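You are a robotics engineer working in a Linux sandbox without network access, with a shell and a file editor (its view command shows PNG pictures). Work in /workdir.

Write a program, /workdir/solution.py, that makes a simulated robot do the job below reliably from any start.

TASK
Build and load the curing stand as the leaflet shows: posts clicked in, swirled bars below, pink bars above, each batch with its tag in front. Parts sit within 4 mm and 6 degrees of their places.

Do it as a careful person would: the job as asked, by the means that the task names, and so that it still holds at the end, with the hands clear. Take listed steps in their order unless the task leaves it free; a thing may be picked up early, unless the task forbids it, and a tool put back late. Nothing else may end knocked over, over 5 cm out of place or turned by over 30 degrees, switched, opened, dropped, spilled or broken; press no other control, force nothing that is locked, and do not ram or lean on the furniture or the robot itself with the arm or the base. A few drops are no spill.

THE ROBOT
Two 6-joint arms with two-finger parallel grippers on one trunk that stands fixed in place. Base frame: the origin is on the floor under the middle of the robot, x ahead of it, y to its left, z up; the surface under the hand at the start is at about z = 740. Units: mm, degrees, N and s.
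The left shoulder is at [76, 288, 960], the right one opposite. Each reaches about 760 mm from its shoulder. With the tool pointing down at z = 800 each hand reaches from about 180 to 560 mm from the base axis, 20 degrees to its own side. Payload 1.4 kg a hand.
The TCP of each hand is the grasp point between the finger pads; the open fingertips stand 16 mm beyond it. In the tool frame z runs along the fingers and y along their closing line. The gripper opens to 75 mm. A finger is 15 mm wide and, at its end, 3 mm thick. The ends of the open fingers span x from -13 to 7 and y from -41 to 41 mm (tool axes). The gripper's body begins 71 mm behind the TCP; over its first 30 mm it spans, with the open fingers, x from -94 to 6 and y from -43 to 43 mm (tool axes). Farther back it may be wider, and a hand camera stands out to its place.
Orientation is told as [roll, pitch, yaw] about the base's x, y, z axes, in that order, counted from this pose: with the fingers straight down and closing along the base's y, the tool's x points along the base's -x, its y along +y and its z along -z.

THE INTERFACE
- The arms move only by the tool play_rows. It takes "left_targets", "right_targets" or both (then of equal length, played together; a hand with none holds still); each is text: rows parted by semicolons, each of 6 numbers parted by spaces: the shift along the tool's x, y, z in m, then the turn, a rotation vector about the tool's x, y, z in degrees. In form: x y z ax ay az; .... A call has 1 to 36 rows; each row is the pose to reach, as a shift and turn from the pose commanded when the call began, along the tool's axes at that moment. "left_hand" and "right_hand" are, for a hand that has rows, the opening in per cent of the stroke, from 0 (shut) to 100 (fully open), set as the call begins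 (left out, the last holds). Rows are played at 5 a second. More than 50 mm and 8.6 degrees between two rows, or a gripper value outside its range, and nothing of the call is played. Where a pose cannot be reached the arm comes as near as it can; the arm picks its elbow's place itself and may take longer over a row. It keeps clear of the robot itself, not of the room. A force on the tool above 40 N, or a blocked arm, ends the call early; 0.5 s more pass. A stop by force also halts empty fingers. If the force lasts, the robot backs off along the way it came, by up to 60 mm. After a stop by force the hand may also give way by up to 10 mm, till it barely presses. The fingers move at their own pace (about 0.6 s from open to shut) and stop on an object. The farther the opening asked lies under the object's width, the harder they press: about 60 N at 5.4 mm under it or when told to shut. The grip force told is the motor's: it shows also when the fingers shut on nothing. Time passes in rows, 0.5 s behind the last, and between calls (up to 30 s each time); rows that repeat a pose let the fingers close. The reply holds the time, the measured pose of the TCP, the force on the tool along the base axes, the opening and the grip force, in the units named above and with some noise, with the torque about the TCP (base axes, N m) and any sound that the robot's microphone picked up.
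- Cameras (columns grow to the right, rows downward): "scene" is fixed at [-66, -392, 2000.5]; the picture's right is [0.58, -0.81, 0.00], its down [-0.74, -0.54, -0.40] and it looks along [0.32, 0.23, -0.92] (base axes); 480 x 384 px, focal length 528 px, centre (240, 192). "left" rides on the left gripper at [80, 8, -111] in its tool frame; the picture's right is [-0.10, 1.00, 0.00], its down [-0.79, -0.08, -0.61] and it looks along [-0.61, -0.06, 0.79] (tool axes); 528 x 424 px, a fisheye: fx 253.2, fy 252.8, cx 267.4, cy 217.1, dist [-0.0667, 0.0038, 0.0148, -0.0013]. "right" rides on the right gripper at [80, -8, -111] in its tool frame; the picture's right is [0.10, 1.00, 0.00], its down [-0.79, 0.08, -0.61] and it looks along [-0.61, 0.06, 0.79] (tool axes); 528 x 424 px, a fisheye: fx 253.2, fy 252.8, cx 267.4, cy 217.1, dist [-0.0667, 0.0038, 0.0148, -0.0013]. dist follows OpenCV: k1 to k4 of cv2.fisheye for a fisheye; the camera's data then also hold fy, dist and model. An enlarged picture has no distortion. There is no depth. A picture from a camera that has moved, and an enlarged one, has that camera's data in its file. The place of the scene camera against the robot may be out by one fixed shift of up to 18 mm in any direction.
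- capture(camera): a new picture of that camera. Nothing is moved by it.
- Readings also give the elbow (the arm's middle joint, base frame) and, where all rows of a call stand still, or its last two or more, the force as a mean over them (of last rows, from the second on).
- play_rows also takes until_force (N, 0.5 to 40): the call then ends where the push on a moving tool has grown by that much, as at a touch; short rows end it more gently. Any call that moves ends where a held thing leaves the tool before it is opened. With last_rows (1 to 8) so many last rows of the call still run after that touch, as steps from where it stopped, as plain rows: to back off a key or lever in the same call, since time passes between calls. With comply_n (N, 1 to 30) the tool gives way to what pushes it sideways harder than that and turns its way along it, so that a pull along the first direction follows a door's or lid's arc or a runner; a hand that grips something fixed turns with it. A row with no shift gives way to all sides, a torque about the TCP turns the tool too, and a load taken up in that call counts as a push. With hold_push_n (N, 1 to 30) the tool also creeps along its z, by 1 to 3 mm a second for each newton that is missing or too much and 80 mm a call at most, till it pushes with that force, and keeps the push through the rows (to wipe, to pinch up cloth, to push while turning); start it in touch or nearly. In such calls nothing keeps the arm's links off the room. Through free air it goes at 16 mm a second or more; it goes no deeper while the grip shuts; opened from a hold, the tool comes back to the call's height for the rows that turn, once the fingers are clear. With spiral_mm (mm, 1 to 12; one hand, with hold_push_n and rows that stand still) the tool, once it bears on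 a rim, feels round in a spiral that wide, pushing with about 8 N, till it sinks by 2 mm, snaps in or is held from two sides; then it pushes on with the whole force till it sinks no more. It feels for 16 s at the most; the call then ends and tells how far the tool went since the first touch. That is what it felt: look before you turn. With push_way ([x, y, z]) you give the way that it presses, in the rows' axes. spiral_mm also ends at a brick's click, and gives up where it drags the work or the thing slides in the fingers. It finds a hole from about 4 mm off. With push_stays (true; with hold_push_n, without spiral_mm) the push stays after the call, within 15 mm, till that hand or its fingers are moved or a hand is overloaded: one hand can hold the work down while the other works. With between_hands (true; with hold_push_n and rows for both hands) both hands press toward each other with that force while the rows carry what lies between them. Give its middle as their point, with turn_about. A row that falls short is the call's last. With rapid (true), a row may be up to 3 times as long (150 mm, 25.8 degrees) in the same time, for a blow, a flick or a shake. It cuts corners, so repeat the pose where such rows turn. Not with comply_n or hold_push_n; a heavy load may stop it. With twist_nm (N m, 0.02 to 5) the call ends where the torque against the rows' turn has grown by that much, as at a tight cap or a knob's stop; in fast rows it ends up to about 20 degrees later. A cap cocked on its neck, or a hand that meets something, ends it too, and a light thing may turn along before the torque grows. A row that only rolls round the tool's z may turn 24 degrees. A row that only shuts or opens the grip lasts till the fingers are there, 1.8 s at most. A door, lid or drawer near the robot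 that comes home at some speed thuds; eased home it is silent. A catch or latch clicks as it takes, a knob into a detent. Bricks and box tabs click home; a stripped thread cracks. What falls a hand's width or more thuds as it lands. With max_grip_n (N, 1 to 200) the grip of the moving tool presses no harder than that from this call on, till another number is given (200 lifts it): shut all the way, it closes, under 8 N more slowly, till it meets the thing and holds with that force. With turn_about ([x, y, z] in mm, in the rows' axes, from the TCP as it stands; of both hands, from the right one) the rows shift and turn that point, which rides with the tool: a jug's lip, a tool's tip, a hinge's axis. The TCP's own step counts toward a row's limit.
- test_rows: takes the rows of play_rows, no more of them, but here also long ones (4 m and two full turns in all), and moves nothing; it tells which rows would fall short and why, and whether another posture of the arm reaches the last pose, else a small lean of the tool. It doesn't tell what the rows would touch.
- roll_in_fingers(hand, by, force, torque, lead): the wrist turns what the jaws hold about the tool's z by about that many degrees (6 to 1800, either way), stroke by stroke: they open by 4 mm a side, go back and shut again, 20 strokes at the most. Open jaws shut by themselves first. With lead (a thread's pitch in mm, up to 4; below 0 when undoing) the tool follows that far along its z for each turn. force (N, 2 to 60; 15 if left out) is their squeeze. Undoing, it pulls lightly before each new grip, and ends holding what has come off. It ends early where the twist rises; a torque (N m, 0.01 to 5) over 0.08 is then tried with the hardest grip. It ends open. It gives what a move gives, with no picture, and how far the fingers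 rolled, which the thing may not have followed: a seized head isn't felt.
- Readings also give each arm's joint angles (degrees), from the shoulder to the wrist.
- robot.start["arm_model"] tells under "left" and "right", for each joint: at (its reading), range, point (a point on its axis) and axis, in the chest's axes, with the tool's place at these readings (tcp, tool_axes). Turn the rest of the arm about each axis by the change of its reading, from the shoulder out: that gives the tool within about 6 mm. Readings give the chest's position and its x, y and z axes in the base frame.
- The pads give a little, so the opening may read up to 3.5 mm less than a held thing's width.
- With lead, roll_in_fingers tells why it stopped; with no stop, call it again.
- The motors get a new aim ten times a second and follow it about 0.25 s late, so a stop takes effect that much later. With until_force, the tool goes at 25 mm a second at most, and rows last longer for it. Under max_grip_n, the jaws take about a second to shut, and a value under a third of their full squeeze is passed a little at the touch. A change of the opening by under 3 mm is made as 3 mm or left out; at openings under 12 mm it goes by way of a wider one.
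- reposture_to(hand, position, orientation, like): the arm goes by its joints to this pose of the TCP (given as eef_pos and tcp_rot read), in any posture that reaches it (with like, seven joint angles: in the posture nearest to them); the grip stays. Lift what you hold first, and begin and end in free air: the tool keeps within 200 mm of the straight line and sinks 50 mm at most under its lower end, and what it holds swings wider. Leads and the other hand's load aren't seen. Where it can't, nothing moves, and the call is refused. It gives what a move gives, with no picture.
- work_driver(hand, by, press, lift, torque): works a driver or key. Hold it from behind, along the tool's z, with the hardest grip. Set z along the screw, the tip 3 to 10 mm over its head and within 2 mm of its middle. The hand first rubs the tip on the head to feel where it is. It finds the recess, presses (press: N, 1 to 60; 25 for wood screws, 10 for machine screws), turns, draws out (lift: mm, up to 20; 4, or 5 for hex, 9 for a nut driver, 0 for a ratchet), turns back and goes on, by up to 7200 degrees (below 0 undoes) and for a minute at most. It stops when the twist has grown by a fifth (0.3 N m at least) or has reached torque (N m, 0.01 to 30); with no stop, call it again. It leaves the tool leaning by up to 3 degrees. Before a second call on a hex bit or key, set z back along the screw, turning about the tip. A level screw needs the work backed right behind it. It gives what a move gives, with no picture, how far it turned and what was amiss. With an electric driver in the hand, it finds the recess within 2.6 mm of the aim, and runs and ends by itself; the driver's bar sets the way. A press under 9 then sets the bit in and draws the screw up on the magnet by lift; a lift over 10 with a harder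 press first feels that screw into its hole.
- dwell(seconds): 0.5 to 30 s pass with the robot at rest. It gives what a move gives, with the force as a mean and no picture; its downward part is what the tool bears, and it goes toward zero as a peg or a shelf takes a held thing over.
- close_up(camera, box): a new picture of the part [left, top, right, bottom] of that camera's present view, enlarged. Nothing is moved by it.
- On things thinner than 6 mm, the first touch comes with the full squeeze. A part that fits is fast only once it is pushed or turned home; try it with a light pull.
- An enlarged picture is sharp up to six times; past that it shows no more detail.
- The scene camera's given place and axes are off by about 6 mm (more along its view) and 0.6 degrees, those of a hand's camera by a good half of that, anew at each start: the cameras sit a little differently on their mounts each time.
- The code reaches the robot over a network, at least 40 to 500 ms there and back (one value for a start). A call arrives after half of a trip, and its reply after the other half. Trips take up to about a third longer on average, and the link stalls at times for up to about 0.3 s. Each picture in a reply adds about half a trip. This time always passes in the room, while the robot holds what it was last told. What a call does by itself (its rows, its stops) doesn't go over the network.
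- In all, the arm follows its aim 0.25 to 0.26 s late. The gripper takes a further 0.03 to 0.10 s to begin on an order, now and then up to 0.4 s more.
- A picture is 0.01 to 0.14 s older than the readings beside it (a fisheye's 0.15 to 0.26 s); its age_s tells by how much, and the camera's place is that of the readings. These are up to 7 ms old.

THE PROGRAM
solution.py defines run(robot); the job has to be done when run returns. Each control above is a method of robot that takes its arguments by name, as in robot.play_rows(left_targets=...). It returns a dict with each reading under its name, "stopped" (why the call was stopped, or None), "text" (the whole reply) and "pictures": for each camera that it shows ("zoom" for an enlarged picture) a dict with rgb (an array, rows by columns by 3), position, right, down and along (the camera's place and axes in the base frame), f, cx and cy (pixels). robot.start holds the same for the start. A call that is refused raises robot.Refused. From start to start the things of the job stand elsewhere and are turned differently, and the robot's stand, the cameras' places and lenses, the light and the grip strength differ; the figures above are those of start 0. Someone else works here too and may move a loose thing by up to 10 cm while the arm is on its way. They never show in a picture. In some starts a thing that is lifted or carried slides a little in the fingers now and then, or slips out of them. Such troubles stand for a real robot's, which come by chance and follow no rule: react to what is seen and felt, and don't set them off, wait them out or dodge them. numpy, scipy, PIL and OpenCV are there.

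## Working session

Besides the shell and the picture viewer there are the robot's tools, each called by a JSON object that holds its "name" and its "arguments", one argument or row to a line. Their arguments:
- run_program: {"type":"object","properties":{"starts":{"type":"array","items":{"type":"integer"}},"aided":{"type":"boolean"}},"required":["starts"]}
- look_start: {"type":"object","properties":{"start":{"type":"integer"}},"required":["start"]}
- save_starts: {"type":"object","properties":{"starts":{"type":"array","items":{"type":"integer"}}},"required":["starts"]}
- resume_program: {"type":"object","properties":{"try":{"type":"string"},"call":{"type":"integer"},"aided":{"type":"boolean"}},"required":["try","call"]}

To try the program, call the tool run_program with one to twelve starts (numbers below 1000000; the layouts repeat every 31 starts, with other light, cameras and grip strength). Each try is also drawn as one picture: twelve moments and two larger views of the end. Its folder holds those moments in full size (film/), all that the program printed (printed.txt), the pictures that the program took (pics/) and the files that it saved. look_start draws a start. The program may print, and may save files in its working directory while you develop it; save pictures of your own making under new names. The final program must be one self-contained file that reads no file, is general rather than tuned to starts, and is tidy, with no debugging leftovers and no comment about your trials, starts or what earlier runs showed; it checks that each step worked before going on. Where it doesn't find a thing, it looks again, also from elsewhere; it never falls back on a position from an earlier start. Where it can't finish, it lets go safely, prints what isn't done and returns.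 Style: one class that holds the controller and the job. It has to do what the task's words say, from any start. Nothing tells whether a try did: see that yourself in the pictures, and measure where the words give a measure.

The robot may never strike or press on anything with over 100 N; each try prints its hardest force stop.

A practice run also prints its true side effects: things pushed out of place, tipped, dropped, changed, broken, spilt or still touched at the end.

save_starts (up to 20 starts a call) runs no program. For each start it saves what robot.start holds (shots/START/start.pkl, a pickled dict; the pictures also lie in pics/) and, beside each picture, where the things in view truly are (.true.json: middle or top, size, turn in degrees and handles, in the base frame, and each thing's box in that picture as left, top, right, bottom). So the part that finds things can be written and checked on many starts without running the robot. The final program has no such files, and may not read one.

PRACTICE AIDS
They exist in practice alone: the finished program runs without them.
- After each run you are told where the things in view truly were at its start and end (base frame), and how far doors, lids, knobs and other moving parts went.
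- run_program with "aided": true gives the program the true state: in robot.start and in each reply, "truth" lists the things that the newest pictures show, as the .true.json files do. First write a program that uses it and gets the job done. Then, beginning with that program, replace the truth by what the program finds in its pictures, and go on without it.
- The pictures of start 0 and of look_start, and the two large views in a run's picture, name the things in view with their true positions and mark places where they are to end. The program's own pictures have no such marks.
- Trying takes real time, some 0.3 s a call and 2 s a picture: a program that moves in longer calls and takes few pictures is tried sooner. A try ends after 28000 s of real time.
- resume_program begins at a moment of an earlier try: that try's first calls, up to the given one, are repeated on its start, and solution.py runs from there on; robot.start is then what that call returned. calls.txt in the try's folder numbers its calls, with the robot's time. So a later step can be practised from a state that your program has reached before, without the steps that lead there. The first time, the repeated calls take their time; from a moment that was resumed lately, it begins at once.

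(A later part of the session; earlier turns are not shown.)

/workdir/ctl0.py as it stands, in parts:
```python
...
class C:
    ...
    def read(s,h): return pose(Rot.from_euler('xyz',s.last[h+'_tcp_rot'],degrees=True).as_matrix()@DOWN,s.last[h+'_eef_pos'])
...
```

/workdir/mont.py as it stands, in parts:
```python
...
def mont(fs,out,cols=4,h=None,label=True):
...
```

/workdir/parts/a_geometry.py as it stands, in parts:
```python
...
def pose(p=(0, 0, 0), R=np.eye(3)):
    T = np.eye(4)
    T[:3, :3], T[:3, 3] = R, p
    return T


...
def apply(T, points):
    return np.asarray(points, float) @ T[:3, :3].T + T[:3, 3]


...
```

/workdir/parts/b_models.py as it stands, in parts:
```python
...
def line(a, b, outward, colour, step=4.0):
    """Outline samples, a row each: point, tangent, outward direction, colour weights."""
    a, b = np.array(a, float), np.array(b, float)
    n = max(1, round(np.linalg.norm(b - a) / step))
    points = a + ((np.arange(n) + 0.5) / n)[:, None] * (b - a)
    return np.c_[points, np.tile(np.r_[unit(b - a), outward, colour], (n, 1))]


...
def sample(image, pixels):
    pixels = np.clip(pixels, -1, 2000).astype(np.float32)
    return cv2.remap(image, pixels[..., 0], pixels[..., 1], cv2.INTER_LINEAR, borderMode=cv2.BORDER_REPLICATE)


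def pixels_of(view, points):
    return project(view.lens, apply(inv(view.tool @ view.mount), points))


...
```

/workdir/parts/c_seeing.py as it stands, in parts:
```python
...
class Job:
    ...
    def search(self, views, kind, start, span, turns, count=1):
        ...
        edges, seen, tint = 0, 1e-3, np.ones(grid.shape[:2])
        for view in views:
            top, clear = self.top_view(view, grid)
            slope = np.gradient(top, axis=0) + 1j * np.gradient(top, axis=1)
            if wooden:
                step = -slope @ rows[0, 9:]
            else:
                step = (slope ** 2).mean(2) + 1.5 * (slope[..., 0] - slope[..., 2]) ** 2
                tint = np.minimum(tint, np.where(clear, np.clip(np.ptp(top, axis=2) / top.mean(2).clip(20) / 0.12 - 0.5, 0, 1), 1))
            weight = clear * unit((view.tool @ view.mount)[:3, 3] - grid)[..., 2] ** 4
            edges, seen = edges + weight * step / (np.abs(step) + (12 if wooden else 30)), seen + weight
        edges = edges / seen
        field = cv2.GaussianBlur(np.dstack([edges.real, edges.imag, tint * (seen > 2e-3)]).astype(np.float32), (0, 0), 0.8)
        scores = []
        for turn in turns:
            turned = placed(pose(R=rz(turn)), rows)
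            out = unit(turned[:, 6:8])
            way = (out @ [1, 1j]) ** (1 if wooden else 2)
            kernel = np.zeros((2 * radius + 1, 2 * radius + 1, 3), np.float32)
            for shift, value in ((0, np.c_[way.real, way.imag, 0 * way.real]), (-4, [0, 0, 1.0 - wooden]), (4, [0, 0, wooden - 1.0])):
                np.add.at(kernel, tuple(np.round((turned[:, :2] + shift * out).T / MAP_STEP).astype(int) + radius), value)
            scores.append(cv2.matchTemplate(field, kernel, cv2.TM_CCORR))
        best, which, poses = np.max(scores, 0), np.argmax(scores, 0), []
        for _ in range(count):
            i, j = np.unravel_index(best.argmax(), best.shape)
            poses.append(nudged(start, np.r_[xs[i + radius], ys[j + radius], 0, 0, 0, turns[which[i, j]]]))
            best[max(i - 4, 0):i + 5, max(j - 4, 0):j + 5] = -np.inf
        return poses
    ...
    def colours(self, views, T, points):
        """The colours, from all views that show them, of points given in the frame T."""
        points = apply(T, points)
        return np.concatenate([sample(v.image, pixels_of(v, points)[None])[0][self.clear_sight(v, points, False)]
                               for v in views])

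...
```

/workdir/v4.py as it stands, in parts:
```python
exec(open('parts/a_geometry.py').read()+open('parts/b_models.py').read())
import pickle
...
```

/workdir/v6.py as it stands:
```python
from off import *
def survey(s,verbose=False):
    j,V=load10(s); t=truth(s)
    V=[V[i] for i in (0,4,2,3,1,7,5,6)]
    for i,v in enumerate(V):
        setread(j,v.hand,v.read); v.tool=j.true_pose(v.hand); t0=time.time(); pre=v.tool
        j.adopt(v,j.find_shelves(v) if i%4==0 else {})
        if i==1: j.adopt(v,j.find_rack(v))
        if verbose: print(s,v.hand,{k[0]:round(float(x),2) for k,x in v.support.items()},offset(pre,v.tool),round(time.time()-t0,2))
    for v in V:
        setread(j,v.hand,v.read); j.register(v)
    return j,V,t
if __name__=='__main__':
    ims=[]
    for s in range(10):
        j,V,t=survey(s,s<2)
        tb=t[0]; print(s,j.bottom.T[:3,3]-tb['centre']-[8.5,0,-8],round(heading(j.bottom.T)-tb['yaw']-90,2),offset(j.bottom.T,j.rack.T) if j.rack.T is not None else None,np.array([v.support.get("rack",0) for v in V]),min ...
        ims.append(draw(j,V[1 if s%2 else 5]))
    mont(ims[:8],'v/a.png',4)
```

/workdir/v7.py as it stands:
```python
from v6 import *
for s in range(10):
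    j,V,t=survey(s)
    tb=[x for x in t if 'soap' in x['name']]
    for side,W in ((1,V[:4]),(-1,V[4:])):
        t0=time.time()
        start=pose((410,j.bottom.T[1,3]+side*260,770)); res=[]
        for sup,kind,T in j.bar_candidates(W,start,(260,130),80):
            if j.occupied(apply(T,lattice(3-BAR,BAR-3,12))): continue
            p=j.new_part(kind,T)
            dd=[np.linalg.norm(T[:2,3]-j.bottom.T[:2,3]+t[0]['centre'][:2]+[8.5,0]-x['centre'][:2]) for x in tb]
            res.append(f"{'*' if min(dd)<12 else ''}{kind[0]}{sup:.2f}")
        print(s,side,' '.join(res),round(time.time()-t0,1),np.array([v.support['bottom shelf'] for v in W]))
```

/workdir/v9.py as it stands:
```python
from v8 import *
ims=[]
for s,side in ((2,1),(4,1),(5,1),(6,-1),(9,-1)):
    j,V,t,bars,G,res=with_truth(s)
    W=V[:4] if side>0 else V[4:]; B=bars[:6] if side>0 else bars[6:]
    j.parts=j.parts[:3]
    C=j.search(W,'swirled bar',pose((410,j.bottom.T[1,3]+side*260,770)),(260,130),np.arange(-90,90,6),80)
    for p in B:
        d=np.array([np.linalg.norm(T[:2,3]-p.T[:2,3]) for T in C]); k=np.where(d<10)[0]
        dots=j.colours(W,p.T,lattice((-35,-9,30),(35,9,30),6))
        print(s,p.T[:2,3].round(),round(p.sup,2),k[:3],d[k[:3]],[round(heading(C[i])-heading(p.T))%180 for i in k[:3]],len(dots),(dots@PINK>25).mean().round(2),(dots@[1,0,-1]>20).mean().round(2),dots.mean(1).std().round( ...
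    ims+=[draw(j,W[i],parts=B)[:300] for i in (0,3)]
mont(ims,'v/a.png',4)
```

View /workdir/v/a.png

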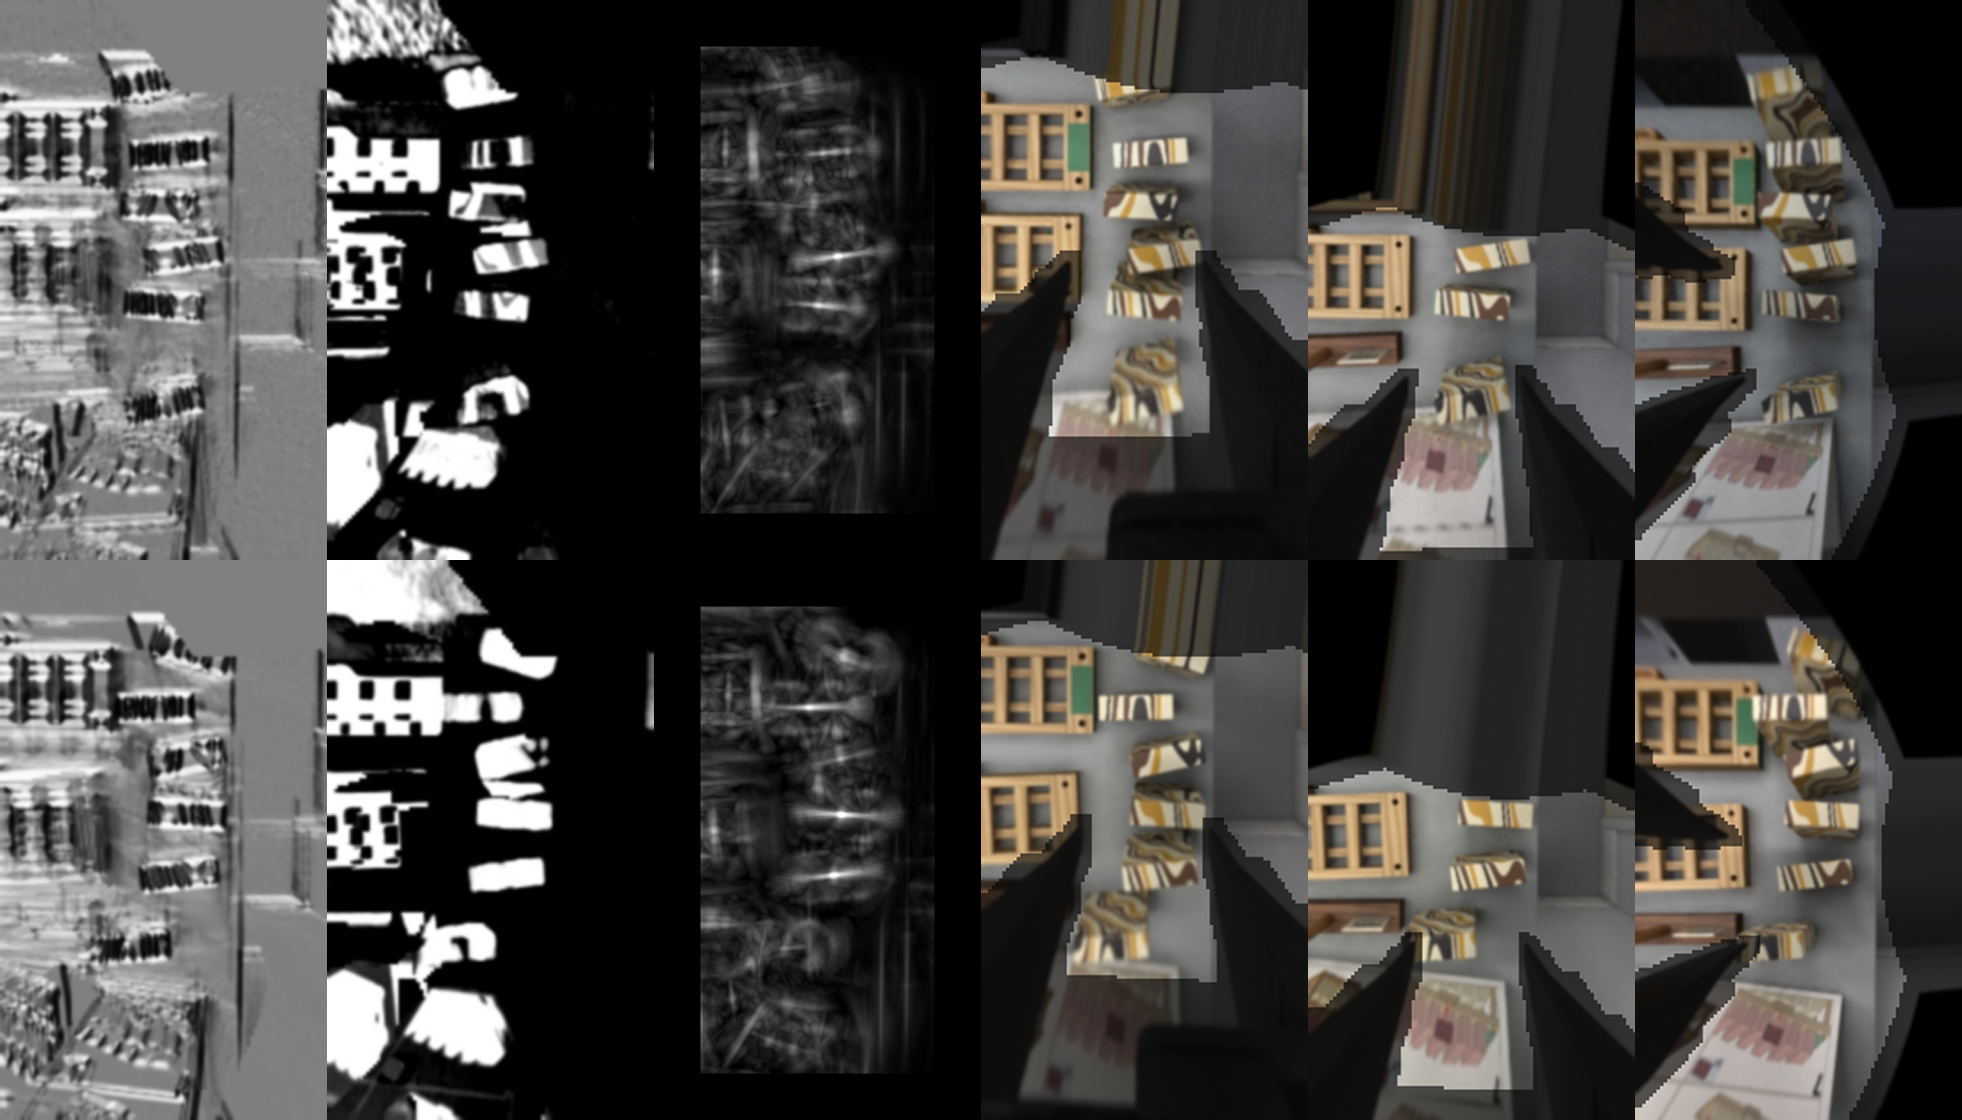

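```bash
cd /workdir && python3 - <<'E'
s=open('parts/c_seeing.py').read()
s=s.replace("""                tint = np.minimum(tint, np.where(clear, np.clip(np.ptp(top, axis=2) / top.mean(2).clip(20) / 0.12 - 0.5, 0, 1), 1))
""","""                tint = np.minimum(tint, np.where(clear, unlike_table(top), 1))
""")
s=s.replace("(-4, [0, 0, 1.0 - wooden]), (4, [0, 0, wooden - 1.0])","(-3, [0, 0, 1.5 * (not wooden)]), (4, [0, 0, -1.5 * (not wooden)])")
s=s.replace("        edges = edges / seen\n","        edges, tint = edges / seen, cv2.morphologyEx(tint, cv2.MORPH_CLOSE, np.ones((5, 5)))\n")
open('parts/c_seeing.py','w').write(s)
s=open('parts/b_models.py').read()
s+='''
def unlike_table(colours):
    """From 0 for the table's plain grey to 1 for what is coloured, dark or white."""
    light = colours.mean(-1)
    return np.clip(np.max([np.ptp(colours, axis=-1) / (0.12 * light.clip(20)) - 0.5, (85 - light) / 20, (light - 185) / 20], 0), 0, 1)

'''
open('parts/b_models.py','w').write(s)
E
python3 v7.py; python3 v9.py 2>/dev/null | cut -c1-70 | head -18
```

```text
0 1 *s0.92 *s0.86 *s0.84 *s0.83 *s0.81 *s0.80 2.8 [1. 1. 1. 1.]
0 -1 *p0.81 *p0.80 *p0.78 *p0.77 *p0.74 *p0.74 3.2 [1. 1. 1. 1.]
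1 1 *s0.92 *s0.90 *s0.89 *s0.85 *s0.84 *s0.79 2.9 [1.   1.   1.   0.99]
1 -1 *p0.81 *p0.79 *p0.79 *p0.76 *p0.73 *p0.73 3.3 [0.99 1.   0.99 0.99]
2 1 *s0.89 *s0.87 *s0.86 *s0.85 *s0.84 *s0.84 2.3 [1.   1.   1.   0.99]
2 -1 *p0.73 *p0.72 *p0.72 *p0.71 *p0.71 *p0.60 3.1 [0.98 1.   1.   1.  ]
3 1 *s0.96 *s0.93 *s0.93 *s0.93 *s0.92 *s0.90 2.7 [1. 1. 1. 1.]
3 -1 *s0.96 *p0.85 *p0.79 *p0.76 *p0.75 *p0.70 2.9 [1. 1. 1. 1.]
4 1 *s0.96 *s0.94 *s0.85 *s0.84 *s0.79 2.7 [1. 1. 1. 1.]
4 -1 *p0.82 *p0.80 *p0.80 *p0.79 *p0.78 *p0.72 3.3 [0.99 1.   1.   1.  ]
5 1 *s0.91 *s0.91 *s0.88 *s0.86 *s0.84 *s0.82 2.5 [1. 1. 1. 1.]
5 -1 *p0.81 *p0.79 *p0.78 *p0.78 *p0.76 *p0.72 3.4 [0.99 1.   0.99 0.99]
6 1 *s0.95 *s0.93 *s0.92 *s0.87 *s0.83 *s0.74 3.2 [0.97 1.   0.99 1.  ]
6 -1 *p0.83 *p0.80 *p0.78 *p0.77 *p0.71 s0.54 2.9 [0.99 1.   1.   0.99]
7 1 *s0.97 *s0.96 *s0.93 *s0.90 *s0.89 *s0.87 3.1 [1. 1. 1. 1.]
7 -1 *p0.84 *p0.82 *p0.81 *p0.74 *p0.71 *p0.69 3.7 [1. 1. 1. 1.]
8 1 *s0.95 *s0.94 *s0.91 *s0.90 *s0.90 *s0.88 2.7 [1. 1. 1. 1.]
8 -1 *p0.85 *p0.82 *p0.75 *p0.75 *p0.73 *p0.72 3.0 [1.   1.   1.   0.99]
9 1 *s0.89 *s0.89 *s0.86 *s0.84 *s0.84 *s0.82 3.1 [1.   1.   1.   0.99]
9 -1 *p0.82 *p0.81 *p0.80 *p0.77 *p0.77 *p0.77 3.1 [1.   1.   1.   0.99]
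2 [187. 221.] 0.98 [68] [3.83] [1] 67 0.0 0.9 35.0 [158.24 146.19 106.
2 [268. 241.] 0.97 [2] [0.46] [2] 104 0.0 0.54 53.0 [167.74 165.65 145
2 [327. 230.] 0.88 [17 46] [1.23 8.99] [3, 165] 104 0.0 0.53 56.0 [174
2 [383. 257.] 0.89 [ 0  8 57] [1.14 9.26 9.24] [178, 178, 16] 170 0.0 
2 [438. 235.] 0.87 [ 1 16] [1.69 8.33] [179, 179] 208 0.0 0.75 53.0 [1
2 [550. 235.] 0.84 [24] [1.44] [179] 208 0.0 0.63 52.0 [152.82 138.29 
4 [197. 348.] 0.87 [] [] [] 36 0.0 0.97 24.0 [168.48 136.75  98.55]
4 [248. 371.] 0.95 [2] [1.74] [177] 89 0.0 0.76 50.0 [151.18 143.51 12
4 [337. 321.] 0.9 [1 6] [0.97 9.32] [3, 3] 104 0.0 0.76 58.0 [183.41 1
4 [387. 364.] 0.94 [ 0  7 75] [1.14 9.27 9.23] [178, 178, 160] 160 0.0
4 [455. 369.] 0.84 [ 4 44] [0.85 9.43] [1, 1] 207 0.0 0.9 45.0 [133.15
4 [515. 361.] 0.86 [3] [1.03] [0] 208 0.0 0.7 48.0 [153.56 135.09 103.
5 [198. 214.] 0.91 [6] [8.32] [173] 52 0.0 1.0 30.0 [187.81 160.21 133
5 [262. 173.] 0.95 [1 3] [0.37 9.67] [179, 179] 104 0.0 0.81 57.0 [208
5 [319. 209.] 0.92 [27] [0.71] [179] 104 0.0 0.76 57.0 [187.36 162.89 
5 [381. 210.] 0.9 [0 7] [1.05 9.27] [177, 3] 158 0.0 1.0 34.0 [189.12 
5 [450. 201.] 0.88 [ 2  8 59] [0.5  9.89 9.56] [0, 0, 18] 208 0.0 0.95
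5 [531. 145.] 0.84 [14] [2.08] [2] 180 0.0 0.73 52.0 [171.34 152.17 11
```

```bash
cd /workdir && cat > v11.py <<'E'
from v6 import *
def rect(v,T,ax,ay,xs,ys,s=1.,g=50):
    X,Y=np.meshgrid(np.arange(xs[0],xs[1],np.sign(xs[1]-xs[0])/s),np.arange(ys[0],ys[1],np.sign(ys[1]-ys[0])/s))
    P=apply(T,X[...,None]*np.array(ax)+Y[...,None]*np.array(ay))
    im=np.clip(sample(v.image,pixels_of(v,P))[:,:,::-1],0,255).astype(np.uint8).copy()
    for k in range(min(xs)//g*g,max(xs),g):
        x=int((k-xs[0])*s*np.sign(xs[1]-xs[0])); cv2.line(im,(x,0),(x,im.shape[0]),(255,200,100),1); cv2.putText(im,str(k),(x+2,12),0,.4,(0,0,255))
    for k in range(min(ys)//g*g,max(ys),g):
        x=int((k-ys[0])*s*np.sign(ys[1]-ys[0])); cv2.line(im,(0,x),(im.shape[1],x),(255,200,100),1); cv2.putText(im,str(k),(2,x-2),0,.4,(0,0,255))
    return im
if __name__=='__main__':
    ims=[]
    for s in (0,4,6,9):
        j,V,t=survey(s); B=pose(j.bottom.T[:3,3]); print(s,B[:3,3],j.rack.T[:3,3])
        ims+=[rect(V[4],B,(0,1,0),(1,0,0),(-100,-550),(300,-300)),rect(V[7],B,(0,1,0),(1,0,0),(50,-400),(300,-300))]
        if s in (0,6): ims+=[rect(V[3],B,(0,1,0),(1,0,0),(450,0),(300,-300)),rect(V[0],pose((0,B[1,3],0)),(0,1,0),(1,0,0),(1000,100),(1300,100),.5,100)]
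    mont(ims,'v/a.png',4)
E
python3 v11.py
```

```text
0 [ 415.53 -126.37  739.98] [ 529.27 -113.62  749.03]
4 [427.1   81.52 739.96] [539.79  86.5  749.02]
6 [442.17  88.42 739.91] [555.06  43.34 749.07]
9 [ 472.8  -119.76  739.95] [ 587.27 -100.57  749.08]
```

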